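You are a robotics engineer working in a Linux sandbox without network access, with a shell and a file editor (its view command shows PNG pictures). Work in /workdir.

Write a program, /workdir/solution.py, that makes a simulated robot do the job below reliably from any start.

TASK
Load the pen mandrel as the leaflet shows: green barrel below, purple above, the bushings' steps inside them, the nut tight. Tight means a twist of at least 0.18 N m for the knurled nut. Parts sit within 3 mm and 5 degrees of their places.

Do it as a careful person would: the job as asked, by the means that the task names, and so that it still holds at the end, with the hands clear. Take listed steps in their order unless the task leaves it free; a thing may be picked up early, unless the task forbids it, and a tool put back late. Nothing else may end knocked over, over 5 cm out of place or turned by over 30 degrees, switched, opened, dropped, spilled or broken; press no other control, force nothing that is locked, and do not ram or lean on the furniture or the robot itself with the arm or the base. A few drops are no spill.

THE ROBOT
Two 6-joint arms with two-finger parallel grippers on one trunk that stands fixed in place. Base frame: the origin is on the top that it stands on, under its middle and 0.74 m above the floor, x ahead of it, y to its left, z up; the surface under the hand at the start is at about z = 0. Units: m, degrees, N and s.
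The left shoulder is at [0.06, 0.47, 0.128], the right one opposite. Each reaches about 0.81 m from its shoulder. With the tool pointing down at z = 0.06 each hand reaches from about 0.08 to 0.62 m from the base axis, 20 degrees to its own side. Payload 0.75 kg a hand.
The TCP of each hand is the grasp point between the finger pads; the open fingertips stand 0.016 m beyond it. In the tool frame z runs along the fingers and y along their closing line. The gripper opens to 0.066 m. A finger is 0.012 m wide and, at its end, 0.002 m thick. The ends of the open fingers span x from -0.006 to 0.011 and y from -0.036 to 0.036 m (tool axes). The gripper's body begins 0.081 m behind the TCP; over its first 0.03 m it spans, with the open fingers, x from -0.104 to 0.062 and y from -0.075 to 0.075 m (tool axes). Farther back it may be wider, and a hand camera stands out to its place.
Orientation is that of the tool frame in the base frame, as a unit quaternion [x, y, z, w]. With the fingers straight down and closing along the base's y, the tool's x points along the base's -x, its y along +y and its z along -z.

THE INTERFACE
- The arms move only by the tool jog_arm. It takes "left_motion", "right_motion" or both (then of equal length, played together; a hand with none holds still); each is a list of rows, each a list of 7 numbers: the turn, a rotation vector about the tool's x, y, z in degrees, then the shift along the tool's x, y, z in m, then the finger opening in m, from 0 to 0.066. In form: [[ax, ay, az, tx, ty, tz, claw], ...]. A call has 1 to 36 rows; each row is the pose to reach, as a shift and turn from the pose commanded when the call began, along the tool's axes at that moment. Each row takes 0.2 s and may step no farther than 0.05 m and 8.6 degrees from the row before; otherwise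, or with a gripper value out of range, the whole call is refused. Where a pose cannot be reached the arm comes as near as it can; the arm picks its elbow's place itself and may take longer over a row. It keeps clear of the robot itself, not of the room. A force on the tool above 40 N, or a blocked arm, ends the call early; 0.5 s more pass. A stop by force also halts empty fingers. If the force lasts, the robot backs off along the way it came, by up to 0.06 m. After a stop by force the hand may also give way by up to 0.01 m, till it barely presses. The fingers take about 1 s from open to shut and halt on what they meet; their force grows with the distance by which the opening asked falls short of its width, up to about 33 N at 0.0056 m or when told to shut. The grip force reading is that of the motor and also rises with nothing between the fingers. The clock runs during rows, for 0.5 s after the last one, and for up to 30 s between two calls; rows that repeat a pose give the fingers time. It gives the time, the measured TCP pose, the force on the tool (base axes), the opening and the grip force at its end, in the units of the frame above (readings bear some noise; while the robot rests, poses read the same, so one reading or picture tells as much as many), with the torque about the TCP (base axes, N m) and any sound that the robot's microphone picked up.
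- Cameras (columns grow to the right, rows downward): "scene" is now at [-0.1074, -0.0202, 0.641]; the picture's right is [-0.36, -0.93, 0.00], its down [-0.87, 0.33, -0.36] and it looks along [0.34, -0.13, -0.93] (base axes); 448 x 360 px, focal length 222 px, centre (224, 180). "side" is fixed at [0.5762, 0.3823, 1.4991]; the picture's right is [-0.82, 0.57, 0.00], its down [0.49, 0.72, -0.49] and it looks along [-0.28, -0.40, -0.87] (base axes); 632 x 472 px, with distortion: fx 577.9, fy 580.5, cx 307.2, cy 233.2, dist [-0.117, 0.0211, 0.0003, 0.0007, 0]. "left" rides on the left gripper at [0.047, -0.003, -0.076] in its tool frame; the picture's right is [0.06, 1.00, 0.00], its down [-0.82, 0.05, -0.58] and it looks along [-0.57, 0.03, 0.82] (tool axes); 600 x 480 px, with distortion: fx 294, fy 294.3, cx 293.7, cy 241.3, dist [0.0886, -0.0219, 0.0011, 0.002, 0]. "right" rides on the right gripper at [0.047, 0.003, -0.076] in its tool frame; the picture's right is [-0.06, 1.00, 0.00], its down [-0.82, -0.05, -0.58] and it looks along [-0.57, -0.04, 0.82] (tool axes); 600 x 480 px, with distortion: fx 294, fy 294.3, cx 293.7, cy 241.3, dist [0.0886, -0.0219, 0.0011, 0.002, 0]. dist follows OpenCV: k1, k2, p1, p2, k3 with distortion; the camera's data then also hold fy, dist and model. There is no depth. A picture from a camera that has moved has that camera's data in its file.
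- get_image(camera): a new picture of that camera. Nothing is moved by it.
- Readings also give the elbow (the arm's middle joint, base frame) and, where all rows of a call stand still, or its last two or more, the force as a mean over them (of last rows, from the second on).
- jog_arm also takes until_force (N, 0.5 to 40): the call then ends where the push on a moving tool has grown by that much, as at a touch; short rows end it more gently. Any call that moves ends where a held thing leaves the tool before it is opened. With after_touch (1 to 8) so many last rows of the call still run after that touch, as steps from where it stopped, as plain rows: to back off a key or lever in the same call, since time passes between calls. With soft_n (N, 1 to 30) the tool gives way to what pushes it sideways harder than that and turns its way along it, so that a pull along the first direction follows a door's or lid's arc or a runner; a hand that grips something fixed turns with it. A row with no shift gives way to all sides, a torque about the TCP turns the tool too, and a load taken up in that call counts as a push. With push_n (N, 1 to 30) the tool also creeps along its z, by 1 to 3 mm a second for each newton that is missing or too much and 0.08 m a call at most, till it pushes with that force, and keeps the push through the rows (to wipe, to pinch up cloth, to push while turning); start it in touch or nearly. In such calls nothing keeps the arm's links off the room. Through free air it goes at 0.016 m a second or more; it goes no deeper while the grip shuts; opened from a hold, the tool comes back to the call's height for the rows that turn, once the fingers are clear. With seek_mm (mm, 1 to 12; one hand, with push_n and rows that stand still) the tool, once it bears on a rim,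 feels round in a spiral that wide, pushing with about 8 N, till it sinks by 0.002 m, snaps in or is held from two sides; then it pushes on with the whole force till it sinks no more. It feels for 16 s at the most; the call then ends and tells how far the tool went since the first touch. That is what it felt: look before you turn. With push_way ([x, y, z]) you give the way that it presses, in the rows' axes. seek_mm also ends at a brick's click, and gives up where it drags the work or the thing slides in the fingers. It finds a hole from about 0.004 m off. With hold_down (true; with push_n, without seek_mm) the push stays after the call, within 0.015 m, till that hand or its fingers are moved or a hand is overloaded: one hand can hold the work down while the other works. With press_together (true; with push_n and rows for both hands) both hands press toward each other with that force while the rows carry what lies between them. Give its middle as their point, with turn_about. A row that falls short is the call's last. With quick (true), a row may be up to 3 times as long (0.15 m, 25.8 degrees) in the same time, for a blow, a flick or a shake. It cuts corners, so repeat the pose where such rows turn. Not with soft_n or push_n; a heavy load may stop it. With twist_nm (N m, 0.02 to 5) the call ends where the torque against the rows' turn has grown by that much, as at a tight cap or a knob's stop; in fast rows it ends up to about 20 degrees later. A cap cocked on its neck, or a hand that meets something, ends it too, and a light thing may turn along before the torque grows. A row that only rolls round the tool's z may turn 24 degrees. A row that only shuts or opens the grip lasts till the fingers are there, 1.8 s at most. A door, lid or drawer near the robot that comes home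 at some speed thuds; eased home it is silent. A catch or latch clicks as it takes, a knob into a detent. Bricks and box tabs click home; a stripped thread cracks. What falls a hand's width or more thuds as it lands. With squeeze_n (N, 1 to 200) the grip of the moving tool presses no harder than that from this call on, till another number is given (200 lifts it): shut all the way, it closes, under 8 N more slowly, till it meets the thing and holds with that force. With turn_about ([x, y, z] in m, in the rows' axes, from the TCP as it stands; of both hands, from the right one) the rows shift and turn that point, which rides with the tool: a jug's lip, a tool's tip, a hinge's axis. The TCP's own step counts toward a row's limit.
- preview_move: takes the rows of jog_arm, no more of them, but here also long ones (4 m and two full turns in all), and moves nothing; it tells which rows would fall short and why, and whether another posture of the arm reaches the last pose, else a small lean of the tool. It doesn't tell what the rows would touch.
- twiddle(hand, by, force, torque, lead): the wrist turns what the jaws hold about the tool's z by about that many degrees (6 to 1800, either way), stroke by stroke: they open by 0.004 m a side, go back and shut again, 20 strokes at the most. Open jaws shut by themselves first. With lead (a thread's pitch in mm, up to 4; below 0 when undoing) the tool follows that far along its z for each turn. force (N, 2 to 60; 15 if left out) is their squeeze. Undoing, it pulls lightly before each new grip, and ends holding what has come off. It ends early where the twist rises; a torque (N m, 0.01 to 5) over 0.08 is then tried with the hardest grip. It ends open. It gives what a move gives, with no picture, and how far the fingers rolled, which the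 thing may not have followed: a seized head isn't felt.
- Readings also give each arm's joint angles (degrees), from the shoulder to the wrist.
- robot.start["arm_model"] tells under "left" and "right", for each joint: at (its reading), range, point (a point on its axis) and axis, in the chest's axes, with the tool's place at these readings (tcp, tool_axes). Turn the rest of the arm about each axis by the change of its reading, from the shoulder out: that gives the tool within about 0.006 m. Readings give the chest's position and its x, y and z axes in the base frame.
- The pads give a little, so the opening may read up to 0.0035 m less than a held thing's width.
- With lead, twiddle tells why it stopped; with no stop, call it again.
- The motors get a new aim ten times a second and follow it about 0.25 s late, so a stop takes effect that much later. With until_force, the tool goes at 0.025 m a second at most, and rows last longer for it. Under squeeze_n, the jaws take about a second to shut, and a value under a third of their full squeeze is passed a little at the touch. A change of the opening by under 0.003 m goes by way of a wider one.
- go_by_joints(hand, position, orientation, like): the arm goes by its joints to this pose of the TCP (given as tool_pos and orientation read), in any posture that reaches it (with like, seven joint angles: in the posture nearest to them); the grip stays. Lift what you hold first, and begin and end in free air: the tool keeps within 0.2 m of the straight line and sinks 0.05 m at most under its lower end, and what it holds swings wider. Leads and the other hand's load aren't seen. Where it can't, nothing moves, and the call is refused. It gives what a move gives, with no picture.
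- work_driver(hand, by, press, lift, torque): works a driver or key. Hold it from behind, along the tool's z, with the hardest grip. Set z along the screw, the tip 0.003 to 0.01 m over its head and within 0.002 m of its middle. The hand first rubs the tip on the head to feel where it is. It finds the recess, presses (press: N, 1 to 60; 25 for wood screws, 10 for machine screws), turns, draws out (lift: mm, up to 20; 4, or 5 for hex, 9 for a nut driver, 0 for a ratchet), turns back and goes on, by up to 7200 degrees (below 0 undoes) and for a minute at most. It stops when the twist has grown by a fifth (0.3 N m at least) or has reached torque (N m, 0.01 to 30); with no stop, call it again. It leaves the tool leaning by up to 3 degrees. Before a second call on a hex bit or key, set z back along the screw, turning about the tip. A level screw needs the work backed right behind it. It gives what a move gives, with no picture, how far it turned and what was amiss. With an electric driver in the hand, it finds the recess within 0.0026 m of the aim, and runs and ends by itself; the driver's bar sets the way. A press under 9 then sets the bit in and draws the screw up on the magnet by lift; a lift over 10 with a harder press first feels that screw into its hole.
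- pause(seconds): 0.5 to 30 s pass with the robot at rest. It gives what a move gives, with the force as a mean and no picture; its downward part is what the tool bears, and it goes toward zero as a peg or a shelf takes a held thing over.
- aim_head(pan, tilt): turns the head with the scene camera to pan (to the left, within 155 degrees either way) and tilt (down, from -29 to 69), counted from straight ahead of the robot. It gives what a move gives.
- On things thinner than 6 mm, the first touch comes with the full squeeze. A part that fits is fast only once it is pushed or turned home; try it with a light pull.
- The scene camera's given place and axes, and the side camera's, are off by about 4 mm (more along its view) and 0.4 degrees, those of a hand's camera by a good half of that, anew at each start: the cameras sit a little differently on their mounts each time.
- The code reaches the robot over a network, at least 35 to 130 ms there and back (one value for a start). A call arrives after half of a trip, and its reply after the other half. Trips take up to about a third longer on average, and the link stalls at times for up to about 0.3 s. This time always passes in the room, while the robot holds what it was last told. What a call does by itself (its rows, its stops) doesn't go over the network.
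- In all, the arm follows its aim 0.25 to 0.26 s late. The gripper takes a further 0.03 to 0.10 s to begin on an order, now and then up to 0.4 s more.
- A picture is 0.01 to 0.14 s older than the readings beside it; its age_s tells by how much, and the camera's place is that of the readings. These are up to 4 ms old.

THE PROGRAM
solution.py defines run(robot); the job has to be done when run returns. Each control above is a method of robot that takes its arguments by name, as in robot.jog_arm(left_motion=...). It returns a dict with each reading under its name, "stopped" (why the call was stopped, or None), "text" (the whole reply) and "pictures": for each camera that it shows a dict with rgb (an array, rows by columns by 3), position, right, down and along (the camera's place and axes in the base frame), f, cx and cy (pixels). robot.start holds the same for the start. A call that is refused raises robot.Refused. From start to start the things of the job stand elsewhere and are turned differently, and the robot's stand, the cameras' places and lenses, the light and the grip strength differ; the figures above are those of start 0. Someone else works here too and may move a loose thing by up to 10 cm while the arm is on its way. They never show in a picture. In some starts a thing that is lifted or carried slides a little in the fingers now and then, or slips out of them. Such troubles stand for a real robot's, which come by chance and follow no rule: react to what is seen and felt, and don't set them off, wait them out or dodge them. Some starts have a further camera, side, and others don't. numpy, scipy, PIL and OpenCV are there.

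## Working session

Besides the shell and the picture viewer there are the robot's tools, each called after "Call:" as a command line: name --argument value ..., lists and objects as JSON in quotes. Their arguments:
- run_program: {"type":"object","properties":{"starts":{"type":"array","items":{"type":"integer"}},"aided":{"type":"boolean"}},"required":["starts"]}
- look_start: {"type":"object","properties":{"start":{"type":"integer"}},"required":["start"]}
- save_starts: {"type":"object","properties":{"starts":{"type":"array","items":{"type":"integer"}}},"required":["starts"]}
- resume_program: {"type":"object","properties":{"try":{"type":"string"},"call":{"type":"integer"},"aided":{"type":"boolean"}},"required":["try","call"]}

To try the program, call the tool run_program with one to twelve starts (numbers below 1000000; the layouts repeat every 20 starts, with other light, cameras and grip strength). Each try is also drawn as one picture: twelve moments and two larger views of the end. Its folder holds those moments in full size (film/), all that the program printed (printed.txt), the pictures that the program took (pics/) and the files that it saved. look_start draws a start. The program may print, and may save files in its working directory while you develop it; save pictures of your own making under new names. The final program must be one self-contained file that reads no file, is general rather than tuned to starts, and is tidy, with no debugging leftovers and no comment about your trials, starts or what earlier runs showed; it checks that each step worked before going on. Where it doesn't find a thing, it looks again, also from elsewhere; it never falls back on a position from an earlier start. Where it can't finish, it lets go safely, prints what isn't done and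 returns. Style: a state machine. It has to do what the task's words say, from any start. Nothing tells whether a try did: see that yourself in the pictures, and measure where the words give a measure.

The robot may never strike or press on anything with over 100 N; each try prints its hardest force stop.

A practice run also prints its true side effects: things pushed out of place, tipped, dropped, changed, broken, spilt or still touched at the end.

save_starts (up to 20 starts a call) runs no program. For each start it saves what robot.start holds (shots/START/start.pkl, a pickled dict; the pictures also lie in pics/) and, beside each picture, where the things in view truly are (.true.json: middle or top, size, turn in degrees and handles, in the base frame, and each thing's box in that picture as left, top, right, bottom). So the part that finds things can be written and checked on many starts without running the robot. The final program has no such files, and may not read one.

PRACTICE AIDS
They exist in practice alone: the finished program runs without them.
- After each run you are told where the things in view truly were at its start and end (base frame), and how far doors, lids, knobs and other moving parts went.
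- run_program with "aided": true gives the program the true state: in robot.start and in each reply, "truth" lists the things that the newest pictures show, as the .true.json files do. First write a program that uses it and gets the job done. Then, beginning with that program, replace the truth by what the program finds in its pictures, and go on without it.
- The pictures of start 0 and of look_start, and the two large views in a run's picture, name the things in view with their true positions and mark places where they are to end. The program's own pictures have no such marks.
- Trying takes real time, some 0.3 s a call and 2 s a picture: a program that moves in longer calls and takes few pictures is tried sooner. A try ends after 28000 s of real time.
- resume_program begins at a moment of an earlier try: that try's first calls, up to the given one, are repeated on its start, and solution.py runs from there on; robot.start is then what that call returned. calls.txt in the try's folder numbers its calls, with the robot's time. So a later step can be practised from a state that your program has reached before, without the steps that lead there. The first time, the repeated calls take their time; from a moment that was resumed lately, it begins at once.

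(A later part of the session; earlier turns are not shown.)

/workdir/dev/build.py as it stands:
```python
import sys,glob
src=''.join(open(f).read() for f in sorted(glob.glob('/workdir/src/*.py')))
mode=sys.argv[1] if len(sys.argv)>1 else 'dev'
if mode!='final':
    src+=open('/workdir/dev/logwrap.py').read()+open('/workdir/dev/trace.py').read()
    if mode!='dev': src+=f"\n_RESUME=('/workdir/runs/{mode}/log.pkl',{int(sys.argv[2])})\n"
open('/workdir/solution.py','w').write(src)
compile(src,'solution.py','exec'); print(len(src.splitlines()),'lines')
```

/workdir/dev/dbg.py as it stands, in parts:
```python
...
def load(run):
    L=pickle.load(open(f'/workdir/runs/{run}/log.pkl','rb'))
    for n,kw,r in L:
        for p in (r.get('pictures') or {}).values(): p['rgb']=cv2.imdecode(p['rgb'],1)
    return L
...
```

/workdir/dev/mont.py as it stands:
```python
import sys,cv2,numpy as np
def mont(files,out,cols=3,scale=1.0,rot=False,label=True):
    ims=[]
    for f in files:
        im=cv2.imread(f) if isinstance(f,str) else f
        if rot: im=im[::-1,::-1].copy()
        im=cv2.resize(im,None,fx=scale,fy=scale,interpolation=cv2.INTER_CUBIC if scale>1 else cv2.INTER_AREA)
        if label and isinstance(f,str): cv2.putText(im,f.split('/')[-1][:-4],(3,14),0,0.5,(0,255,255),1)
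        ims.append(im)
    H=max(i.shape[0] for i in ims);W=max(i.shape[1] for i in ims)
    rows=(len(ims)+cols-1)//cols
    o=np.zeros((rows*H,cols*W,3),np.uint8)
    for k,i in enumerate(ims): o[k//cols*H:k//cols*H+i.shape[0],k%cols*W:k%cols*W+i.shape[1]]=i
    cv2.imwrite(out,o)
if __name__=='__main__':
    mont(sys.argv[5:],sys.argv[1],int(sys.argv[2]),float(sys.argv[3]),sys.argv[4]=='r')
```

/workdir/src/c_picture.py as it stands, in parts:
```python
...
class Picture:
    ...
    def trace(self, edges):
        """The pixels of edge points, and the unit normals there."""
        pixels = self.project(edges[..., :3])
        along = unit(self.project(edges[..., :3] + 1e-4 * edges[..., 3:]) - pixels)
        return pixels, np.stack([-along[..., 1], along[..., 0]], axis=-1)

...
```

Call:
run_program --starts '[1,2,6]' --aided true

```text
start 1: the program ran to its end; ended at 643 s after 247 calls; force stops 0; side effects: none; picture: runs/009_start1/film.png
truly, at the start (base frame, m): green pen barrel middle [0.235, -0.37, 0.041], turned 90.0 degrees; purple pen barrel middle [0.235, -0.09, 0.036], turned 90.0 degrees; knurled nut middle [0.2, -0.46, 0.023], turned -90.0 degrees; mandrel leaflet middle [0.404, -0.265, 0.133], turned -93.0 degrees; blue t-shirt middle [0.342, 0.233, 0.031]; mandrel stand middle [0.2, -0.23, 0.126], turned -90.0 degrees; red t-shirt middle [0.668, -0.323, 0.031]; mandrel parts board middle [0.2, -0.23, 0.013], turned -90.0 degrees; folded green t-shirt middle [0.095, 0.195, 0.031], turned -89.0 degrees; folded green t-shirt middle [0.105, 0.199, 0.01], turned -91.0 degrees
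truly, at the end (base frame, m): black spacer middle [0.199, -0.228, 0.22], turned 57.0 degrees; end bushing middle [0.199, -0.228, 0.08], turned 128.0 degrees; green pen barrel middle [0.2, -0.228, 0.111], turned 128.0 degrees; double bushing middle [0.2, -0.228, 0.145], turned 66.0 degrees; purple pen barrel middle [0.199, -0.228, 0.174], turned 81.0 degrees; end bushing middle [0.199, -0.228, 0.199], turned 71.0 degrees; black spacer middle [0.199, -0.228, 0.06], turned 128.0 degrees; knurled nut middle [0.199, -0.228, 0.239], turned 27.0 degrees; mandrel stand middle [0.199, -0.228, 0.126], turned -93.0 degrees; blue t-shirt middle [0.342, 0.233, 0.031]; mandrel parts board middle [0.2, -0.23, 0.013], turned -90.0 degrees; mandrel leaflet middle [0.404, -0.265, 0.133], turned -93.0 degrees; folded green t-shirt middle [0.095, 0.195, 0.031], turned -89.0 degrees; folded green t-shirt middle [0.105, 0.199, 0.01], turned -91.0 degrees
.  -0.4  0.4]
[224] t=368.4 pick_up knurled nut
      locate knurled nut 0.60 by [0.  0.3 0.6]
      settle True [-0.  -0.1  0.2 -0.1 -0.7  0.5]
   [228] {'squeeze_n': 200} p [ 0.2017 -0.4612  0.0352] f [ 2.  -0.6  5.2] w 0.0271 
[229] t=374.3 carry knurled nut
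      held 0.72 foot by [ 1.2  0.1 -1. ] axis [ 0.1 -0. ] -> [-2.1  0.2]
      rod [ 0.   0.1 -0.   0.9  0.5 -1. ] agr 0.75
      truth: [ 0.201 -0.23 ] yaw -90.0 black spacer [-1.0, 0.0] z[0.21, 0.23] t0; end bushing [0.0, 0.0] z[0.07, 0.091] t0; green pen barrel [0.0, 0.0] z[0.084, 0.138] t0; double bushing [0.0, 0.0] z[0.131, 0.159] t0; purple pen barrel [0.0, 0.0] z[0.152, 0.196] t0; end bushing [0.0, 0.0] z[0.189, 0.21] t180; black spacer [0.0, 0.0] z[0.05, 0.07] t0; knurled nut [-2.0, 0.0] z[0.271, 0.29] t1
[231] t=378.8 thread knurled nut
      settle True [ 0.1 -0.3 -0.  -0.   0.3  1. ]
[237] t=385.9 screw knurled nut
   [238] {'until_force': 8} p [ 0.2027 -0.231   0.2566] f [-0.9 -1.4 -4.5] w 0.0266 ["stopped in row 2 (right hand): the force on the tool changed by as much as was asked; the commanded pose now lies on the row's line, as far along as the tool got"]
      down_to 0.2320 left 5.3
   [239] {'hand': 'right', 'by': 1800, 'force': 15, 'torque': 0.26, 'lead': 1.27} p [ 0.2032 -0.2294  0.2533] f [1.6 3.8 1.2] w 0.0658 ['fingers rolled: 522.0', 'strokes: 5']
   [240] {'hand': 'right', 'by': 1800, 'force': 15, 'torque': 0.26, 'lead': 1.27} p [ 0.2026 -0.2314  0.2537] f [-0.6 -0.7 -0.9] w 0.042 ['fingers rolled: 420.0', 'strokes: 7']
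   [241] {'hand': 'right', 'by': 1800, 'force': 15, 'torque': 0.26, 'lead': 1.27} p [ 0.2027 -0.2309  0.2548] f [1.2 1.6 0.9] w 0.0421 ['fingers rolled: 900.0', 'strokes: 6']
   [242] {'hand': 'right', 'by': 1800, 'force': 15, 'torque': 0.26, 'lead': 1.27} p [ 0.2025 -0.2283  0.2544] f [0.7 0.  1.2] w 0.0409 ['fingers rolled: 235.0', 'strokes: 4', 'stopped: the twist at the wrist rose to the torque asked for']
[242] t=631.2 let_go knurled nut
[244] t=633.6 check knurled nut
      rod [-0.4  0.2  0.  -0.1  2.5  0.9] agr 0.52
      truth: [ 0.199 -0.228] yaw -93.0 black spacer [0.0, 0.0] z[0.21, 0.23] t0; end bushing [0.0, 0.0] z[0.07, 0.091] t0; green pen barrel [1.0, 0.0] z[0.084, 0.138] t0; double bushing [1.0, 0.0] z[0.131, 0.159] t0; purple pen barrel [0.0, 0.0] z[0.152, 0.196] t0; end bushing [0.0, 0.0] z[0.189, 0.21] t180; black spacer [0.0, 0.0] z[0.05, 0.07] t0; knurled nut [0.0, 0.0] z[0.23, 0.248] t0
      rise knurled nut 0.5
[246] t=637.5 finish

start 2: the program ran to its end; ended at 130 s after 88 calls; force stops 0; side effects: none; picture: runs/009_start2/film.png
truly, at the start (base frame, m): green pen barrel middle [0.235, -0.37, 0.041], turned 90.0 degrees; purple pen barrel middle [0.235, -0.09, 0.036], turned 90.0 degrees; knurled nut middle [0.2, -0.46, 0.023], turned -90.0 degrees; mandrel leaflet middle [0.419, -0.326, 0.133], turned -93.0 degrees; blue t-shirt middle [0.342, 0.233, 0.031]; mandrel stand middle [0.2, -0.23, 0.126], turned -90.0 degrees; mandrel parts board middle [0.2, -0.23, 0.013], turned -90.0 degrees; folded green t-shirt middle [0.095, 0.195, 0.031], turned -89.0 degrees
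truly, at the end (base frame, m): black spacer middle [0.165, -0.12, 0.024], turned 90.0 degrees; double bushing middle [0.165, 0.0, 0.03], turned 90.0 degrees; purple pen barrel middle [0.235, -0.09, 0.036], turned 90.0 degrees; end bushing middle [0.165, -0.06, 0.027], turned 90.0 degrees; black spacer middle [0.2, -0.23, 0.06], turned 133.0 degrees; mandrel stand middle [0.2, -0.23, 0.126], turned -90.0 degrees; mandrel parts board middle [0.2, -0.23, 0.013], turned -90.0 degrees; mandrel leaflet middle [0.419, -0.326, 0.133], turned -93.0 degrees; blue t-shirt middle [0.342, 0.233, 0.031]; folded green t-shirt middle [0.095, 0.195, 0.031], turned -89.0 degrees; folded green t-shirt middle [0.105, 0.199, 0.01], turned -91.0 degrees
.43}
       [ 0.2018 -0.4635  0.014 ] {'knurled nut': 0.75}
       [ 0.2411 -0.0925  0.014 ] {'purple barrel': 0.71}
       [ 0.1709 -0.0616  0.016 ] {'upper end bushing': 0.65, 'double bushing': 0.57, 'lower end bushing': 0.44, 'black spacer': 0.41}
       [ 0.1713 -0.0019  0.016 ] {'double bushing': 0.54, 'upper end bushing': 0.52, 'lower end bushing': 0.41, 'black spacer': 0.36}
[25] t=53.8 choose black spacer
[25] t=53.8 approach black spacer
      posture yaw 20 lean 0
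      locate black spacer 0.69 by [-0.2 -0.9  0.2]
      locate upper end bushing 0.36 by [ 0.6 -1.6  0. ]
      locate lower end bushing 0.33 by [-0.6 -1.5 -0. ]
      locate double bushing 0.36 by [-1.8 -1.2  0. ]
[32] t=79.2 pick_up black spacer
      locate black spacer 0.59 by [-0.3 -0.1  0.3]
      settle True [-0.2  0.1  0.4 -0.1  0.2 -0.4]
   [36] {'squeeze_n': 200} p [ 0.1699 -0.3421  0.0348] f [-2.  -2.5  6.5] w 0.0174 
[37] t=85.9 carry black spacer
      held 0.66 foot by [ 0.5 -0.1 -0.7] axis [-0.1 -0. ] -> [1.6 0.2]
      rod [-0.3  0.1 -0.   0.7  1.2 -1.5] agr 0.85
      truth: [ 0.2  -0.23] yaw -90.0 black spacer [0.0, 1.0] z[0.273, 0.293] t0
[39] t=89.9 thread black spacer
      settle True [ 0.  -0.1 -0.1  0.3  0.   0. ]
   [46] {'until_force': 12} p [ 0.2059 -0.2292  0.2576] f [-2.8 -5.3 -4.3] w 0.0171 ["stopped in row 3 (right hand): the force on the tool changed by as much as was asked; the commanded pose now lies on the row's line, as far along as the tool got"]
      down_to 0.2195 left 18.7
[46] t=97.5 feel_in black spacer
   [47] {'push_n': 8, 'seek_mm': 4} p [ 0.2054 -0.2292  0.2017] f [-0.2 -1.9  8.6] w 0.0174 ['the right tool went since the first touch: [0.0, -0.0002, -0.044]']
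[47] t=107.0 lower black spacer
[47] t=107.0 lean_back black spacer
   [48] {'until_force': 12} p [ 0.2056 -0.2291  0.186 ] f [2.8 2.6 4.1] w 0.0174 
      down_to 0.1729 left -6.2
   [49] {'squeeze_n': 4} p [ 0.2056 -0.229   0.1859] f [2.4 2.4 1.6] w 0.0179 
   [53] {'squeeze_n': 200} p [ 0.2036 -0.233   0.1927] f [-3.3 -5.7 -5.1] w 0.017 
   [54] {'until_force': 12} p [ 0.2031 -0.2332  0.0965] f [-0.2  1.4  3. ] w 0.017 
      down_to 0.0765 left 0.5
[54] t=121.7 let_go black spacer
[56] t=124.3 check black spacer
      rod [ 0.  -0.1 -0.  -0.4 -0.5  0.3] agr 0.82
      truth: [ 0.2  -0.23] yaw -90.0 black spacer [0.0, 0.0] z[0.05, 0.07] t0
      rise black spacer -0.5
[58] t=125.3 choose lower end bushing
[58] t=125.3 approach lower end bushing
the lower end bushing is out of reach

start 6: the program ran to its end; ended at 121 s after 55 calls; force stops 0; side effects: none; picture: runs/009_start6/film.png
truly, at the start (base frame, m): green pen barrel middle [0.235, -0.37, 0.041], turned 90.0 degrees; purple pen barrel middle [0.235, -0.09, 0.036], turned 90.0 degrees; knurled nut middle [0.2, -0.46, 0.023], turned -90.0 degrees; mandrel leaflet middle [0.436, -0.315, 0.133], turned -97.0 degrees; blue t-shirt middle [0.342, 0.233, 0.031]; mandrel stand middle [0.2, -0.23, 0.126], turned -90.0 degrees; mandrel parts board middle [0.2, -0.23, 0.013], turned -90.0 degrees; folded green t-shirt middle [0.095, 0.195, 0.031], turned -89.0 degrees
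truly, at the end (base frame, m): black spacer middle [0.165, -0.12, 0.024], turned 90.0 degrees; double bushing middle [0.165, 0.0, 0.03], turned 90.0 degrees; purple pen barrel middle [0.235, -0.09, 0.036], turned 90.0 degrees; end bushing middle [0.165, -0.06, 0.027], turned 90.0 degrees; black spacer middle [0.2, -0.23, 0.06], turned 95.0 degrees; mandrel stand middle [0.2, -0.229, 0.126], turned -90.0 degrees; mandrel parts board middle [0.2, -0.23, 0.013], turned -90.0 degrees; mandrel leaflet middle [0.436, -0.315, 0.133], turned -97.0 degrees; blue t-shirt middle [0.342, 0.233, 0.031]; folded green t-shirt middle [0.095, 0.195, 0.031], turned -89.0 degrees; folded green t-shirt middle [0.105, 0.199, 0.01], turned -91.0 degrees
936 -0.4589  0.014 ] {'knurled nut': 0.77}
       [ 0.1575 -0.3985  0.014 ] {'lower end bushing': 0.76, 'upper end bushing': 0.66, 'double bushing': 0.63, 'black spacer': 0.44}
       [ 0.228  -0.3673  0.014 ] {'green barrel': 0.75}
       [ 0.1571 -0.3388  0.014 ] {'black spacer': 0.74, 'upper end bushing': 0.47, 'lower end bushing': 0.46, 'double bushing': 0.44}
       [ 0.1538 -0.057   0.016 ] {'upper end bushing': 0.71, 'double bushing': 0.61, 'lower end bushing': 0.5, 'black spacer': 0.47}
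       [ 0.1546 -0.1176  0.014 ] {'black spacer': 0.71, 'lower end bushing': 0.42, 'upper end bushing': 0.4, 'double bushing': 0.36}
       [ 0.2256 -0.0863  0.014 ] {'purple barrel': 0.7}
       [0.1539 0.0046 0.016 ] {'double bushing': 0.62, 'upper end bushing': 0.57, 'lower end bushing': 0.51, 'black spacer': 0.45}
[25] t=55.4 choose black spacer
[25] t=55.4 approach black spacer
      posture yaw 68 lean 0
      locate black spacer 0.62 by [0.5 1.8 0.4]
      locate upper end bushing 0.35 by [-3.5 -3.3  0.1]
      locate lower end bushing 0.37 by [ 5.3  6.5 -0. ]
      locate double bushing 0.35 by [-1.   1.1  0.1]
[30] t=81.6 pick_up black spacer
      locate black spacer 0.59 by [-0.1 -0.   0.3]
      settle True [ 0.2  0.1 -0.2 -0.2 -0.3 -0.7]
   [34] {'squeeze_n': 200} p [ 0.1582 -0.3345  0.0345] f [-0.7 -3.7 11.4] w 0.0179 
[35] t=88.5 carry black spacer
      held 0.65 foot by [ 1.1  0.  -1.9] axis [0.2 0. ] -> [2.  0.2]
      rod [ 0.2 -0.2 -0.   0.1  0.4 -0.7] agr 0.85
      truth: [ 0.2  -0.23] yaw -90.0 black spacer [4.0, 0.0] z[0.274, 0.294] t1
[37] t=91.7 thread black spacer
      settle True [-0.  -0.1  0.   0.3  0.3  0.4]
   [44] {'until_force': 12} p [ 0.1928 -0.2239  0.2389] f [1.3 4.4 4.2] w 0.0176 
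      down_to 0.2203 left 0.9
[44] t=100.2 lower black spacer
[44] t=100.2 lean_back black spacer
   [45] {'until_force': 12} p [ 0.1931 -0.2237  0.1916] f [-1.9 -2.5  6.2] w 0.0175 
      down_to 0.1753 left -1.5
   [46] {'squeeze_n': 4} p [ 0.1931 -0.2233  0.1897] f [-0.7  0.1  3.6] w 0.018 
   [50] {'squeeze_n': 200} p [ 0.1907 -0.229   0.1932] f [-3.2 -6.5 -4. ] w 0.0174 
   [51] {'until_force': 12} p [ 0.1856 -0.2262  0.1043] f [  6.9   9.3 -10.1] w 0.0174 ["stopped in row 20 (right hand): the force on the tool changed by as much as was asked; the commanded pose now lies on the row's line, as far along as the tool got"]
      down_to 0.0777 left 8.2
[51] t=116.7 let_go black spacer
[53] t=119.3 check black spacer
the mandrel is not where it was
```

```bash
cd /workdir
cut -c1-210 runs/009_start1/printed.txt | grep -v "truth:" | head -230
```

```text
[0] t=None find_mandrel black spacer
[0] t=None survey black spacer
      cal [0.67] [ 0.  -0.2 -1.2 -0.5  0.2]
      cal [0.66 0.58] [-0.2 -0.1 -1.3 -0.9 -0. ]
      cal [0.76 0.76 0.68] [-1.3  1.  -1.4 -0.2 -2.9]
      cal [0.88 0.89 0.87 0.92] [-0.1 -0.1 -0.7 -0.6 -3.5]
      cal [0.89 0.88 0.89 0.92 0.88] [-0.2 -0.5 -0.7 -0.5 -3.5]
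      cal [0.89 0.88 0.88 0.88 0.83 0.79] [-0.1 -0.1 -0.7 -0.7 -3.3]
      cal [0.89 0.87 0.88 0.86 0.87 0.76 0.81] [ 0.2  0.3 -0.7 -1.  -3.5]
      cal [0.89 0.87 0.88 0.86 0.88 0.76 0.82 0.72] [ 0.1  0.4 -0.7 -1.  -3.5]
      scene Scene(board=array([ 0.2016, -0.2312,  0.016 ]), yaw=np.float64(89.95636681420244), foot=array([ 0.2019, -0.231 ,  0.016 ]))
       [ 0.1665 -0.4017  0.014 ] {'lower end bushing': 0.76, 'upper end bushing': 0.66, 'double bushing': 0.59, 'black spacer': 0.43}
       [ 0.2364 -0.3711  0.014 ] {'green barrel': 0.76}
       [ 0.1671 -0.121   0.014 ] {'black spacer': 0.73, 'lower end bushing': 0.41, 'upper end bushing': 0.4, 'double bushing': 0.36}
       [ 0.1666 -0.3418  0.014 ] {'black spacer': 0.73, 'lower end bushing': 0.46, 'upper end bushing': 0.45, 'double bushing': 0.42}
       [ 0.2017 -0.4618  0.014 ] {'knurled nut': 0.72}
       [ 0.1669 -0.0608  0.016 ] {'upper end bushing': 0.7, 'double bushing': 0.58, 'lower end bushing': 0.45, 'black spacer': 0.43}
       [ 0.2369 -0.0914  0.014 ] {'purple barrel': 0.68}
       [ 0.1678 -0.0008  0.016 ] {'double bushing': 0.58, 'upper end bushing': 0.53, 'lower end bushing': 0.47, 'black spacer': 0.39}
[25] t=54.4 choose black spacer
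[25] t=54.4 approach black spacer
      posture yaw 20 lean 0
      locate black spacer 0.70 by [0.2 0.3 0.3]
      locate lower end bushing 0.36 by [ 3.2 -1.3  0. ]
      locate upper end bushing 0.32 by [-6.  -0.8  0. ]
      locate double bushing 0.35 by [-5.8 -1.2  0.1]
[30] t=82.3 pick_up black spacer
      locate black spacer 0.57 by [0.1 0.1 0.4]
      settle True [-0.1 -0.2  0.2 -0.3 -0.7 -0.1]
   [34] {'squeeze_n': 200} p [ 0.1691 -0.3403  0.0339] f [3.7 3.  1.2] w 0.0175 
[35] t=89.3 carry black spacer
      held 0.66 foot by [ 0.4 -0.1 -1.2] axis [ 0.2 -0. ] -> [1.8 0.3]
      rod [ 0.1  0.1  0.   0.2  0.3 -1.4] agr 0.83
[37] t=93.1 thread black spacer
      settle True [-0.1 -0.2 -0.4  0.2  0.3 -0.1]
   [43] {'until_force': 12} p [ 0.2042 -0.2281  0.2375] f [4.6 3.  5.4] w 0.0175 
      down_to 0.2196 left -0.1
[43] t=100.6 lower black spacer
[43] t=100.6 lean_back black spacer
   [44] {'until_force': 12} p [ 0.2039 -0.2286  0.1917] f [-1.4 -1.2  4.2] w 0.0175 
      down_to 0.1745 left -0.8
   [45] {'squeeze_n': 4} p [ 0.2042 -0.2283  0.1911] f [-1.6  0.1  4.8] w 0.0179 
   [49] {'squeeze_n': 200} p [ 0.201  -0.233   0.1921] f [-3.6 -5.7 -0.5] w 0.0172 
   [50] {'until_force': 12} p [ 0.2006 -0.2327  0.0969] f [-0.3  0.6  4.8] w 0.0172 
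      down_to 0.0783 left 0.9
[50] t=116.8 let_go black spacer
[52] t=120.0 check black spacer
      rod [ 0.1  0.1 -0.   0.2 -0.3  0.4] agr 0.86
      rise black spacer 0.0
[54] t=121.0 choose lower end bushing
[54] t=121.0 approach lower end bushing
      posture yaw 33 lean -16
      locate lower end bushing 0.79 by [0.3 0.4 0.2]
      locate upper end bushing 0.67 by [-0.5 -0.9 -0.3]
      locate double bushing 0.72 by [-0.   0.3 -0.4]
      locate black spacer 0.61 by [ 1.2  0.6 -0. ]
[71] t=129.9 pick_up lower end bushing
      locate lower end bushing 0.69 by [0.  0.1 0.1]
      settle True [-0.1  0.2 -0.   0.3 -0.9 -0.3]
   [75] {'squeeze_n': 200} p [ 0.1706 -0.3977  0.0329] f [0.4 1.3 7.8] w 0.0151 
[76] t=136.7 carry lower end bushing
      held 0.53 foot by [-1.6 -0.  -1.3] axis [15.7  0. ] -> [23.9  0.2]
      rod [-0.   0.3  0.   1.5  1.1 -0.4] agr 0.63
[78] t=140.3 thread lower end bushing
      settle True [ 0.1  0.1  0.3  0.7 -0.2 -0.7]
   [85] {'until_force': 12} p [ 0.206  -0.2253  0.2406] f [2.7 5.  5.7] w 0.015 ["stopped in row 5 (right hand): the force on the tool changed by as much as was asked; the commanded pose now lies on the row's l
      down_to 0.2206 left 2.9
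[85] t=149.3 lower lower end bushing
[85] t=149.3 lean_back lower end bushing
   [86] {'until_force': 12} p [ 0.2059 -0.2255  0.1914] f [0.7 3.8 4.8] w 0.0146 
      down_to 0.1746 left -0.2
   [87] {'squeeze_n': 4} p [ 0.206  -0.2259  0.1889] f [2.2 5.3 3.3] w 0.0152 
   [91] {'squeeze_n': 200} p [ 0.2026 -0.2319  0.1925] f [-4.  -2.8 -4.4] w 0.0143 
   [92] {'until_force': 12} p [ 0.2002 -0.2311  0.1187] f [-0.6  4.4  6.4] w 0.0143 ["right hand out of reach, approached as far as the arm can: row 16 (row 16: the arm can't take that pose from this posture; s
      down_to 0.0773 left 22.7
[92] t=166.5 let_go lower end bushing
[94] t=169.1 check lower end bushing
      rod [ 0.2 -0.  -0.  -0.3 -1.5  0.4] agr 0.77
      rise lower end bushing 1.0
[96] t=169.9 choose green barrel
[96] t=169.9 approach green barrel
      posture yaw 29 lean 0
      locate green barrel 0.55 by [ 0.4 -0.4  0.2]
[99] t=176.2 pick_up green barrel
      locate green barrel 0.58 by [-0.1 -0.1  0.8]
      settle True [-0.1  0.  -0.   0.2  0.2 -0.7]
   [105] {'squeeze_n': 200} p [ 0.2393 -0.3708  0.0519] f [-3.1 -2.8 -0.4] w 0.0196 
[106] t=184.0 carry green barrel
      held 0.69 foot by [ 0.2 -0.1 -0.5] axis [ 0.1 -0. ] -> [ 0.4 -0. ]
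      rod [ 0.   0.2  0.   0.7  0.4 -1.4] agr 0.82
[108] t=187.4 thread green barrel
      settle True [ 0.1 -0.1 -0.2 -0.1  0.1  1.3]
   [111] {'until_force': 12} p [ 0.2036 -0.2277  0.2556] f [4.7 6.1 3.9] w 0.0192 
      down_to 0.2196 left -0.4
[111] t=192.8 lower green barrel
[111] t=192.8 lean_back green barrel
   [112] {'until_force': 12} p [ 0.204  -0.2283  0.1937] f [-0.2  1.3  4. ] w 0.0191 
      down_to 0.1563 left 1.1
   [113] {'squeeze_n': 4} p [ 0.2041 -0.2282  0.1927] f [0.  1.1 3.9] w 0.0198 
   [117] {'squeeze_n': 200} p [ 0.2014 -0.2327  0.1904] f [-4.  -6.4 -4.2] w 0.019 
   [118] {'until_force': 12} p [ 0.1994 -0.2329  0.13  ] f [ 0.  -0.6  4.6] w 0.019 
      down_to 0.0936 left 0.6
      settle True [-0.1 -0.  -0.  -0.1  0.6 -1.3]
   [124] {'until_force': 12} p [ 0.1995 -0.2342  0.1201] f [-0.8 -3.3  8.9] w 0.019 
      down_to 0.0836 left 0.7
[124] t=214.4 let_go green barrel
[126] t=217.1 check green barrel
      rod [ 0.1  0.1 -0.  -0.1 -1.3  0.6] agr 0.71
      rise green barrel 0.2
[128] t=218.0 choose double bushing
[128] t=218.0 approach double bushing
      posture yaw 77 lean 0
      locate double bushing 0.65 by [0.2 0.1 0.1]
      locate upper end bushing 0.60 by [1.5 2.8 0.1]
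      locate lower end bushing 0.57 by [ 0.4 -0.3  0.1]
      locate black spacer 0.52 by [-1.3  2.  -0. ]
[131] t=224.6 pick_up double bushing
      locate double bushing 0.61 by [0.2 0.1 0.3]
      settle True [ 0.1  0.  -0.1  0.5  0.6  0.8]
   [139] {'squeeze_n': 200} p [0.1679 0.0016 0.0426] f [0.8 2.8 0.4] w 0.015 
[140] t=234.4 carry double bushing
      held 0.65 foot by [ 0.5 -0.1 -1.4] axis [0.2 0. ] -> [1.  0.3]
      rod [ 0.   0.1  0.   0.9  0.3 -1.4] agr 0.76
[142] t=238.0 thread double bushing
      settle True [-0.  -0.2 -0.1 -0.1  0.1  0.3]
   [147] {'until_force': 12} p [ 0.2039 -0.2286  0.2439] f [5.3 6.8 3.6] w 0.015 
      down_to 0.2196 left -0.5
[147] t=245.2 lower double bushing
   [148] {'until_force': 12} p [ 0.2042 -0.2285  0.1627] f [-1.3  0.1 10.9] w 0.015 
      down_to 0.1368 left 1.0
[148] t=249.5 let_go double bushing
[150] t=252.4 check double bushing
      rod [-0.3  0.2 -0.   1.2  0.6  1. ] agr 0.76
      rise double bushing 0.0
[152] t=256.3 choose purple barrel
[152] t=256.3 approach purple barrel
      posture yaw 65 lean 0
      locate purple barrel 0.72 by [0.6 0.2 0.6]
[155] t=262.5 pick_up purple barrel
      locate purple barrel 0.64 by [ 0.  -0.1  0.6]
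      settle True [ 0.  -0.3  0.1 -0.4  0.2 -0.4]
   [161] {'squeeze_n': 200} p [ 0.24   -0.0873  0.0467] f [-2.  -3.6  0.1] w 0.0193 
[162] t=270.4 carry purple barrel
      held 0.69 foot by [-0.9 -0.2 -0.2] axis [-0.3  0. ] -> [0.4 0.2]
      rod [-0.   0.1  0.   1.1  0.7 -1.5] agr 0.76
[164] t=273.9 thread purple barrel
      settle True [-0.1  0.  -0.1 -0.2 -0.1 -1.1]
   [170] {'until_force': 12} p [ 0.2045 -0.2262  0.2511] f [3.7 6.  4. ] w 0.0193 
      down_to 0.2195 left 0.3
[170] t=281.7 lower purple barrel
   [171] {'until_force': 12} p [ 0.2057 -0.2263  0.1921] f [0.1 1.  3.4] w 0.0193 
      down_to 0.1615 left -0.7
      settle True [-0.   0.1  0.1 -0.3  0.2  0.2]
   [177] {'until_force': 12} p [ 0.2049 -0.227   0.1843] f [ 1.8  1.1 11.8] w 0.0193 
      down_to 0.1515 left 1.5
[177] t=289.9 let_go purple barrel
[179] t=292.9 check purple barrel
      rod [-0.4  0.3 -0.   1.1  0.7  1. ] agr 0.67
      rise purple barrel -0.2
[181] t=296.6 choose upper end bushing
[181] t=296.6 approach upper end bushing
      posture yaw 75 lean 0
      locate upper end bushing 0.59 by [ 0.9  0.2 -0.1]
      locate double bushing 0.47 by [ 0.6  0.4 -0.2]
      locate lower end bushing 0.58 by [1.5 5.2 0.1]
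      locate black spacer 0.48 by [ 0.4  2.3 -0.2]
[184] t=303.2 pick_up upper end bushing
      locate upper end bushing 0.55 by [ 0.5 -0.1  0.4]
      settle True [ 0.4  0.2 -0.3  0.6  0.6  0.8]
   [189] {'squeeze_n': 200} p [ 0.1689 -0.0575  0.0448] f [-0.3 -0.9 -0.1] w 0.0149 
[190] t=311.0 carry upper end bushing
      held 0.68 foot by [ 0.4 -0.  -0.7] axis [0.3 0. ] -> [-1.7  0.1]
      rod [ 0.   0.1 -0.   0.9  0.2 -1.2] agr 0.77
[192] t=314.6 thread upper end bushing
      settle True [ 0.1 -0.   0.3  0.1  0.2 -0.6]
   [198] {'until_force': 12} p [ 0.2041 -0.2288  0.2468] f [4.1 5.9 4.6] w 0.0149 
      down_to 0.2198 left -0.9
[198] t=322.5 lower upper end bushing
   [199] {'until_force': 12} p [ 0.2042 -0.2287  0.2174] f [1.8 2.1 6.3] w 0.0149 
      down_to 0.1888 left 0.7
[199] t=324.6 let_go upper end bushing
[201] t=327.4 check upper end bushing
      rod [-0.3  0.2 -0.   1.1  0.6  0.8] agr 0.75
      rise upper end bushing 0.2
[203] t=331.0 choose black spacer
[203] t=331.0 approach black spacer
      posture yaw 88 lean 0
      locate black spacer 0.67 by [0.7 0.4 0.3]
      locate lower end bushing 0.37 by [ 3.7  5.1 -0.1]
      locate upper end bushing 0.41 by [-1.5 -7.7  0.1]
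      locate double bushing 0.36 by [ 1.9 -6.4  0.1]
[206] t=337.9 pick_up black spacer
      locate black spacer 0.53 by [ 0.  -0.2  0.5]
      settle True [-0.3  0.1  0.1  0.2 -0.4  0.1]
   [210] {'squeeze_n': 200} p [ 0.1677 -0.1174  0.0344] f [0.8 2.  5.7] w 0.0172 
[211] t=344.7 carry black spacer
      held 0.67 foot by [ 0.3 -0.  -0.7] axis [-0.2 -0. ] -> [1.4 0.2]
      rod [ 0.   0.1  0.   1.1  0.5 -1.1] agr 0.76
[213] t=348.1 thread black spacer
      settle True [ 0.4  0.1 -0.   0.1 -0.4 -0.4]
   [216] {'until_force': 12} p [ 0.2046 -0.2272  0.2389] f [3.7 6.2 4. ] w 0.0172 
      down_to 0.2199 left 0.2
[216] t=353.8 lower black spacer
   [217] {'until_force': 12} p [ 0.2047 -0.2274  0.2301] f [3.  3.3 6.7] w 0.0172 
      down_to 0.2099 left 1.4
[217] t=355.0 let_go black spacer
[219] t=357.6 check black spacer
      rod [-0.3  0.3 -0.   1.4  0.7  0.9] agr 0.59
      rise black spacer -0.8
[221] t=361.3 choose knurled nut
[221] t=361.3 approach knurled nut
      posture yaw 3 lean 0
      locate knurled nut 0.64 by [-0.  -0.4  0.4]
[224] t=368.4 pick_up knurled nut
      locate knurled nut 0.60 by [0.  0.3 0.6]
      settle True [-0.  -0.1  0.2 -0.1 -0.7  0.5]
   [228] {'squeeze_n': 200} p [ 0.2017 -0.4612  0.0352] f [ 2.  -0.6  5.2] w 0.0271 
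[229] t=374.3 carry knurled nut
      held 0.72 foot by [ 1.2  0.1 -1. ] axis [ 0.1 -0. ] -> [-2.1  0.2]
      rod [ 0.   0.1 -0.   0.9  0.5 -1. ] agr 0.75
[231] t=378.8 thread knurled nut
      settle True [ 0.1 -0.3 -0.  -0.   0.3  1. ]
[237] t=385.9 screw knurled nut
   [238] {'until_force': 8} p [ 0.2027 -0.231   0.2566] f [-0.9 -1.4 -4.5] w 0.0266 ["stopped in row 2 (right hand): the force on the tool changed by as much as was asked; the commanded pose now lies on the row
      down_to 0.2320 left 5.3
   [239] {'hand': 'right', 'by': 1800, 'force': 15, 'torque': 0.26, 'lead': 1.27} p [ 0.2032 -0.2294  0.2533] f [1.6 3.8 1.2] w 0.0658 ['fingers rolled: 522.0', 'strokes: 5']
   [240] {'hand': 'right', 'by': 1800, 'force': 15, 'torque': 0.26, 'lead': 1.27} p [ 0.2026 -0.2314  0.2537] f [-0.6 -0.7 -0.9] w 0.042 ['fingers rolled: 420.0', 'strokes: 7']
   [241] {'hand': 'right', 'by': 1800, 'force': 15, 'torque': 0.26, 'lead': 1.27} p [ 0.2027 -0.2309  0.2548] f [1.2 1.6 0.9] w 0.0421 ['fingers rolled: 900.0', 'strokes: 6']
   [242] {'hand': 'right', 'by': 1800, 'force': 15, 'torque': 0.26, 'lead': 1.27} p [ 0.2025 -0.2283  0.2544] f [0.7 0.  1.2] w 0.0409 ['fingers rolled: 235.0', 'strokes: 4', 'stopped: the twist at the wrist ro
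[242] t=631.2 let_go knurled nut
```

View /workdir/runs/009_start1/film.png

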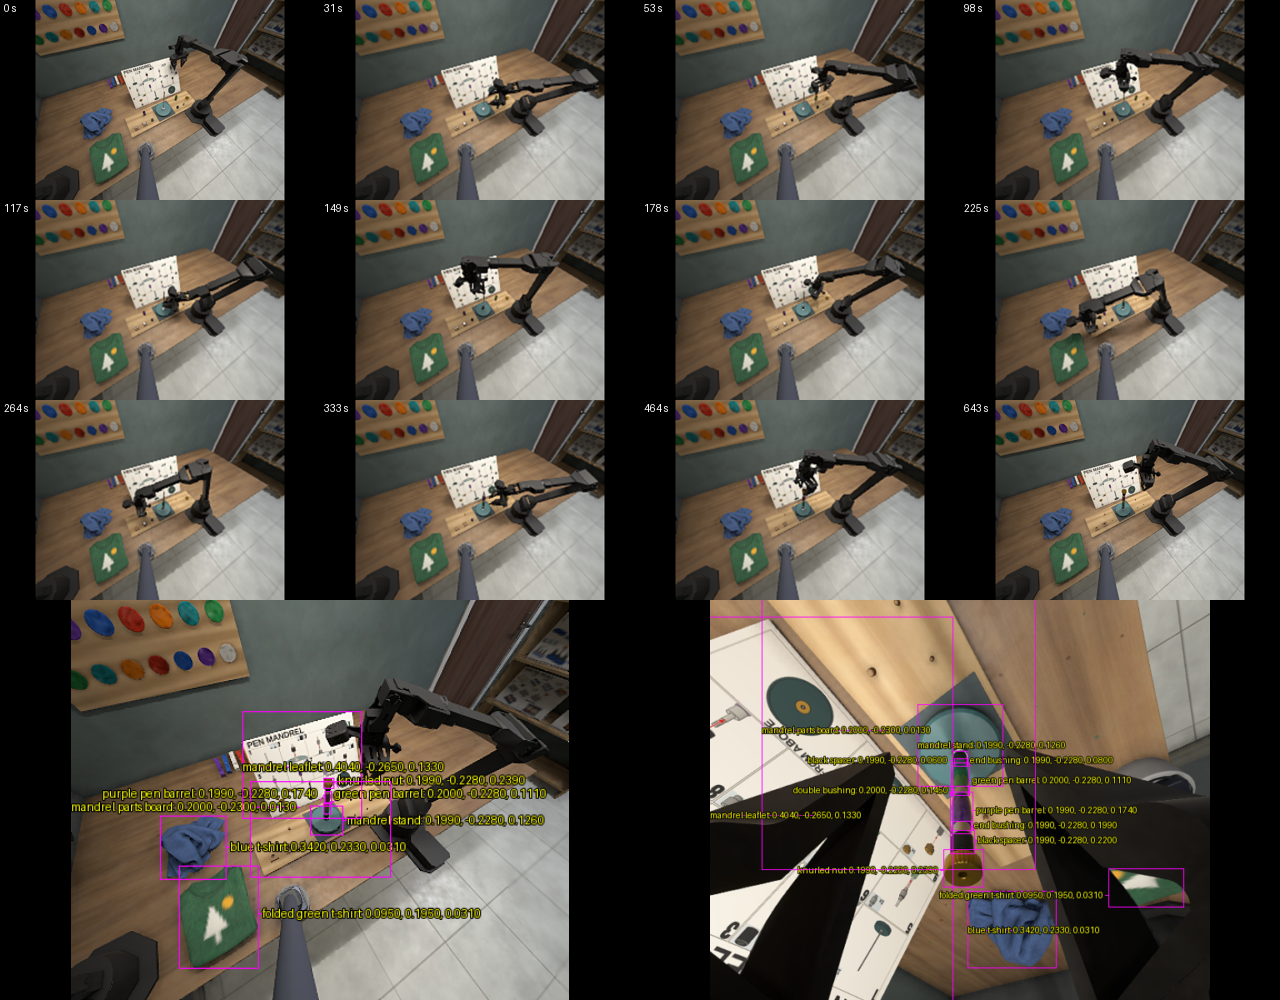

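```bash
cd /workdir && ls runs/009_start1 | head -80 | tr '\n' ' '; python dev/mont.py view/a.png 6 0.72 n $(ls runs/009_start1/ov*_{held,rod,rise}.jpg | sort); cat > dev/calls.py <<'E'
from dbg import *
L=load(sys.argv[1])
for k in range(int(sys.argv[2]),min(len(L),int(sys.argv[3]))):
    n,kw,r=L[k]
    x=[a for a in r.get('text','').split('\n') if not a.startswith(('time','left_','right_','chest','head','right joints','left joints'))]
    print(k,n,len(kw.get('right_motion',[])),{a:b for a,b in kw.items() if a!='right_motion'},r.get('time',''),r.get('right_tool_pos',''),r.get('right_joint angles',''),r.get('right_ft_force',''),r.get('right_ft_torque',''),x if n!='get_image' else '')
E
cd dev; python calls.py 009_start2 58 88 | cut -c1-330; python calls.py 009_start6 44 55; python calls.py 009_start1 86 95;  python calls.py 009_start1 236 246
```

```text
calls.txt film film.png log.pkl ov001_loc.jpg ov002_loc.jpg ov003_held.jpg ov004_rod.jpg ov005_rise.jpg ov006_loc.jpg ov007_loc.jpg ov008_loc.jpg ov009_loc.jpg ov010_loc.jpg ov011_held.jpg ov012_rod.jpg ov013_rise.jpg ov014_loc.jpg ov015_loc.jpg ov016_held.jpg ov017_rod.jpg ov018_rise.jpg ov019_loc.jpg ov020_loc.jpg ov021_loc.jpg ov022_loc.jpg ov023_loc.jpg ov024_held.jpg ov025_rod.jpg ov026_rise.jpg ov027_loc.jpg ov028_loc.jpg ov029_held.jpg ov030_rod.jpg ov031_rise.jpg ov032_loc.jpg ov033_loc.jpg ov034_loc.jpg ov035_held.jpg ov036_rod.jpg ov037_rise.jpg ov038_loc.jpg ov039_loc.jpg ov040_held.jpg ov041_rod.jpg ov042_rise.jpg ov043_loc.jpg ov044_loc.jpg ov045_held.jpg ov046_rod.jpg ov047_rise.jpg pics printed.txt solution.py 58 get_image 0 {'camera': 'right'}      
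59 preview_move 12 {}      ["right hand would fall short: row 12 (row 12: the arm would meet the robot's body; short by 0.041 m and 1.0 degrees; no clear posture reaches the last pose from here; it does with the tool turned by [-8.0, 13.0, 1.0] degrees about the base axes)"]
60 preview_move 12 {}      ["right hand would fall short: row 11, 12 (row 11: the arm would meet the robot's body; short by 0.007 m and 0.0 degrees; no clear posture reaches the last pose from here; it does with the tool turned by [-30.0, -1.0, 1.0] degrees about the base axes)"]
61 preview_move 13 {}      ["right hand would fall short: row 12, 13 (row 12: the arm would meet the robot's body; short by 0.028 m and 0.0 degrees; no clear posture reaches the last pose from here)"]
62 preview_move 14 {}      ["right hand would fall short: row 13, 14 (row 13: the arm would meet the robot's body; short by 0.028 m and 0.0 degrees; no clear posture reaches the last pose from here)"]
63 preview_move 13 {}      ["right hand would fall short: row 12, 13 (row 12: the arm would meet the robot's body; short by 0.028 m and 0.0 degrees; no clear posture reaches the last pose from here)"]
64 preview_move 12 {}      ["right hand would fall short: row 11, 12 (row 11: the arm would meet the robot's body; short by 0.025 m and 0.0 degrees; no clear posture reaches the last pose from here)"]
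65 preview_move 13 {}      ["right hand would fall short: row 13 (row 13: the arm would meet the robot's body; short by 0.013 m and 0.0 degrees; no clear posture reaches the last pose from here; it does with the tool turned by [-14.0, 4.0, 2.0] degrees about the base axes)"]
66 preview_move 12 {}      ["right hand would fall short: row 11, 12 (row 11: the arm would meet the robot's body; short by 0.014 m and 0.0 degrees; no clear posture reaches the last pose from here; it does with the tool turned by [-11.0, 10.0, 1.0] degrees about the base axes)"]
67 preview_move 13 {}      ["right hand would fall short: row 12, 13 (row 12: the arm would meet the robot's body; short by 0.027 m and 0.0 degrees; no clear posture reaches the last pose from here)"]
68 preview_move 13 {}      ["right hand would fall short: row 12, 13 (row 12: the arm would meet the robot's body; short by 0.025 m and 0.0 degrees; no clear posture reaches the last pose from here)"]
69 preview_move 13 {}      ["right hand would fall short: row 12, 13 (row 12: the arm would meet the robot's body; short by 0.027 m and 0.0 degrees; no clear posture reaches the last pose from here)"]
70 preview_move 16 {}      ["right hand would fall short: row 15, 16 (row 15: the arm would meet the robot's body; short by 0.027 m and 0.0 degrees; no clear posture reaches the last pose from here)"]
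71 preview_move 12 {}      ["right hand would fall short: row 11, 12 (row 11: the arm would meet the robot's body; short by 0.027 m and 0.0 degrees; no clear posture reaches the last pose from here)"]
72 preview_move 13 {}      ["right hand would fall short: row 12, 13 (row 12: the arm would meet the robot's body; short by 0.027 m and 0.0 degrees; no clear posture reaches the last pose from here)"]
73 preview_move 13 {}      ["right hand would fall short: row 13 (row 13: the arm would meet the robot's body; short by 0.044 m and 1.0 degrees; another posture of the arm reaches the last pose)"]
74 preview_move 15 {}      ["right hand would fall short: row 14, 15 (row 14: the arm would meet the robot's body; short by 0.028 m and 0.0 degrees; no clear posture reaches the last pose from here)"]
75 preview_move 13 {}      ["right hand would fall short: row 12, 13 (row 12: the arm would meet the robot's body; short by 0.028 m and 0.0 degrees; no clear posture reaches the last pose from here)"]
76 preview_move 14 {}      ["right hand would fall short: row 13, 14 (row 13: the arm would meet the robot's body; short by 0.027 m and 0.0 degrees; no clear posture reaches the last pose from here)"]
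77 preview_move 13 {}      ["right hand would fall short: row 12, 13 (row 12: the arm would meet the robot's body; short by 0.024 m and 0.0 degrees; no clear posture reaches the last pose from here)"]
78 preview_move 12 {}      ["right hand would fall short: row 11, 12 (row 11: the arm would meet the robot's body; short by 0.026 m and 0.0 degrees; no clear posture reaches the last pose from here)"]
79 preview_move 14 {}      ["right hand would fall short: row 13, 14 (row 13: the arm would meet the robot's body; short by 0.028 m and 0.0 degrees; no clear posture reaches the last pose from here)"]
80 preview_move 16 {}      ["right hand would fall short: row 15, 16 (row 15: the arm would meet the robot's body; short by 0.027 m and 0.0 degrees; no clear posture reaches the last pose from here)"]
81 preview_move 13 {}      ["right hand would fall short: row 12, 13 (row 12: the arm would meet the robot's body; short by 0.027 m and 0.0 degrees; no clear posture reaches the last pose from here)"]
82 preview_move 13 {}      ["right hand would fall short: row 12, 13 (row 12: the arm would meet the robot's body; short by 0.021 m and 0.0 degrees; another posture of the arm reaches the last pose)"]
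83 preview_move 15 {}      ["right hand would fall short: row 14, 15 (row 14: the arm would meet the robot's body; short by 0.027 m and 0.0 degrees; no clear posture reaches the last pose from here)"]
84 preview_move 14 {}      ["right hand would fall short: row 13, 14 (row 13: the arm would meet the robot's body; short by 0.025 m and 0.0 degrees; no clear posture reaches the last pose from here)"]
85 preview_move 16 {}      ["right hand would fall short: row 15, 16 (row 15: the arm would meet the robot's body; short by 0.025 m and 0.0 degrees; no clear posture reaches the last pose from here)"]
86 preview_move 14 {}      ["right hand would fall short: row 13, 14 (row 13: the arm would meet the robot's body; short by 0.028 m and 0.0 degrees; no clear posture reaches the last pose from here)"]
87 preview_move 14 {}      ["right hand would fall short: row 13, 14 (row 13: the arm would meet the robot's body; short by 0.028 m and 0.0 degrees; no clear posture reaches the last pose from here)"]
44 jog_arm 4 {'until_force': 12} 100.2 [0.2015, -0.2194, 0.2355] [62.1, -13.3, 0.0, 103.0, -2.3, 90.8, -3.5] [1.3, 4.4, 4.2] [-0.19, 0.2, -0.01] []
45 jog_arm 10 {'until_force': 12} 102.9 [0.2017, -0.2198, 0.1882] [62.0, -12.8, 0.0, 111.6, -2.2, 81.4, -3.3] [-1.9, -2.5, 6.2] [-0.24, 0.09, -0.02] []
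46 jog_arm 3 {'squeeze_n': 4} 104.1 [0.2017, -0.2194, 0.1863] [62.0, -12.8, 0.0, 111.9, -2.2, 80.9, -3.3] [-0.7, 0.1, 3.6] [-0.29, 0.08, 0.0] []
47 jog_arm 8 {} 106.3 [0.1987, -0.2231, 0.1939] [62.2, -29.2, 0.0, 127.4, -2.5, 58.1, -3.4] [1.4, 3.5, 2.6] [-0.22, 0.09, -0.01] []
48 jog_arm 7 {} 108.4 [0.1956, -0.2263, 0.195] [61.8, -42.1, 0.0, 142.3, -2.1, 35.0, -4.0] [0.4, -1.0, 3.1] [-0.26, 0.19, -0.01] []
49 jog_arm 7 {} 110.4 [0.1935, -0.2268, 0.1956] [61.9, -47.9, 0.0, 151.5, -3.0, 18.9, -3.5] [-4.7, -6.2, -3.9] [0.12, -0.19, 0.06] []
50 jog_arm 3 {'squeeze_n': 200} 111.6 [0.1935, -0.2268, 0.1955] [61.9, -47.8, 0.0, 151.4, -3.0, 19.2, -3.4] [-3.2, -6.5, -4.0] [0.2, -0.06, 0.01] []
51 jog_arm 20 {'until_force': 12} 116.7 [0.1864, -0.2239, 0.1076] [62.8, -34.5, 0.0, 164.2, -0.3, -6.3, -5.4] [6.9, 9.3, -10.1] [0.39, -0.26, -0.06] ["stopped in row 20 (right hand): the force on the tool changed by as much as was asked; the commanded pose now lies on the row's line, as far along as the tool got"]
52 jog_arm 3 {} 118.3 [0.1853, -0.2233, 0.1078] [63.0, -34.6, 0.0, 164.2, -0.5, -6.2, -5.0] [1.6, 3.8, -5.2] [0.15, -0.03, -0.07] []
53 jog_arm 2 {} 119.3 [0.1705, -0.266, 0.1224] [62.5, -53.3, 0.0, 165.0, -3.9, 16.0, -2.2] [1.9, 3.3, 1.4] [0.1, -0.07, -0.03] []
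54 jog_arm 2 {} 120.4 [0.1756, -0.2664, 0.1587] [61.8, -56.1, 0.0, 157.9, -3.4, 26.8, -2.5] [-0.2, 1.2, -5.7] [0.17, -0.16, 0.01] []
86 jog_arm 10 {'until_force': 12} 152.2 [0.2033, -0.226, 0.1927] [58.9, 2.6, 0.0, 97.3, 1.0, 105.5, 2.4] [0.7, 3.8, 4.8] [-0.16, 0.1, -0.03] []
87 jog_arm 3 {'squeeze_n': 4} 153.4 [0.2034, -0.2264, 0.1901] [59.0, 2.6, 0.0, 97.8, 0.8, 104.9, 2.4] [2.2, 5.3, 3.3] [-0.26, 0.04, 0.0] []
88 jog_arm 10 {} 156.0 [0.201, -0.2303, 0.1954] [58.4, -17.9, 0.0, 115.0, 1.6, 78.3, 2.4] [2.5, 4.9, 3.4] [-0.19, 0.14, 0.03] []
89 jog_arm 10 {} 158.6 [0.2, -0.233, 0.1935] [58.3, -37.6, 0.0, 136.2, 2.1, 46.4, 2.4] [-1.5, 2.8, 3.7] [-0.2, 0.12, 0.01] []
90 jog_arm 9 {} 161.0 [0.2014, -0.2324, 0.191] [58.4, -46.8, 0.0, 150.3, 3.1, 22.1, 0.8] [-4.4, -3.4, -3.8] [0.24, -0.14, -0.01] []
91 jog_arm 3 {'squeeze_n': 200} 162.2 [0.2016, -0.2326, 0.191] [59.0, -46.8, 0.0, 150.2, 0.7, 22.2, 3.7] [-4.0, -2.8, -4.4] [0.29, -0.03, -0.03] []
92 jog_arm 20 {'until_force': 12} 166.5 [0.1994, -0.2308, 0.117] [59.6, -36.9, 0.0, 161.6, 12.0, 0.7, -7.7] [-0.6, 4.4, 6.4] [-0.12, 0.12, 0.03] ["right hand out of reach, approached as far as the arm can: row 16 (row 16: the arm can't take that pose from this posture; short by 0.003 m and 0.0 degrees)"]
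93 jog_arm 3 {} 168.1 [0.2026, -0.2338, 0.1152] [58.7, -36.8, 0.0, 161.7, 12.3, 1.0, -8.5] [0.7, 1.0, 1.2] [0.19, -0.11, -0.09] []
94 jog_arm 2 {} 169.1 [0.1783, -0.273, 0.1247] [58.5, -53.0, 0.0, 162.5, 1.7, 21.6, 2.8] [2.6, 2.8, 1.4] [0.13, -0.01, -0.03] []
236 jog_arm 1 {} 385.1 [0.2007, -0.2305, 0.2604] [58.8, -16.3, 0.0, 101.1, 1.1, 93.5, 2.8] [2.1, 3.1, 2.9] [0.14, -0.05, -0.02] []
237 jog_arm 1 {} 385.9 [0.2003, -0.232, 0.2587] [58.5, -16.3, 0.0, 101.4, 1.4, 93.6, 2.8] [2.5, 6.2, 3.0] [0.05, -0.12, 0.0] []
238 jog_arm 2 {'until_force': 8} 387.2 [0.1999, -0.2325, 0.2569] [58.7, -17.3, 0.0, 102.6, 1.1, 92.1, 2.9] [-0.9, -1.4, -4.5] [0.27, -0.14, 0.02] ["stopped in row 2 (right hand): the force on the tool changed by as much as was asked; the commanded pose now lies on the row's line, as far along as the tool got"]
239 twiddle 0 {'hand': 'right', 'by': 1800, 'force': 15, 'torque': 0.26, 'lead': 1.27} 463.8 [0.2004, -0.2309, 0.2537] [58.7, -16.4, 0.0, 102.5, 1.2, 92.4, 151.9] [1.6, 3.8, 1.2] [-0.01, 0.01, 0.02] ['fingers rolled: 522.0', 'strokes: 5']
240 twiddle 0 {'hand': 'right', 'by': 1800, 'force': 15, 'torque': 0.26, 'lead': 1.27} 527.8 [0.1998, -0.2329, 0.2541] [58.9, -16.5, 0.0, 102.4, 0.8, 92.9, 149.1] [-0.6, -0.7, -0.9] [-0.08, 0.05, -0.01] ['fingers rolled: 420.0', 'strokes: 7']
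241 twiddle 0 {'hand': 'right', 'by': 1800, 'force': 15, 'torque': 0.26, 'lead': 1.27} 593.8 [0.1999, -0.2324, 0.2551] [59.2, -16.4, 0.0, 102.2, 0.5, 93.0, 147.3] [1.2, 1.6, 0.9] [-0.01, 0.0, 0.01] ['fingers rolled: 900.0', 'strokes: 6']
242 twiddle 0 {'hand': 'right', 'by': 1800, 'force': 15, 'torque': 0.26, 'lead': 1.27} 631.2 [0.1997, -0.2298, 0.2548] [59.3, -15.6, 0.0, 101.5, 0.8, 93.6, 23.2] [0.7, 0.0, 1.2] [-0.15, 0.07, 0.0] ['fingers rolled: 235.0', 'strokes: 4', 'stopped: the twist at the wrist rose to the torque asked for']
243 jog_arm 3 {} 632.6 [0.1997, -0.2298, 0.2547] [59.3, -15.6, 0.0, 101.5, 0.8, 93.6, 23.2] [1.2, 0.7, 1.7] [-0.17, 0.1, -0.01] []
244 jog_arm 2 {} 633.6 [0.1996, -0.2299, 0.2902] [59.2, -14.5, 0.0, 93.6, 0.8, 100.7, 23.3] [-3.4, -4.7, -5.5] [0.17, -0.09, -0.01] []
245 jog_arm 16 {} 637.5 [0.1774, -0.2704, 0.1556] [58.2, -55.5, 0.0, 157.3, 3.4, 28.9, 0.5] [1.5, -1.3, 4.1] [-0.17, 0.17, 0.06] []
```

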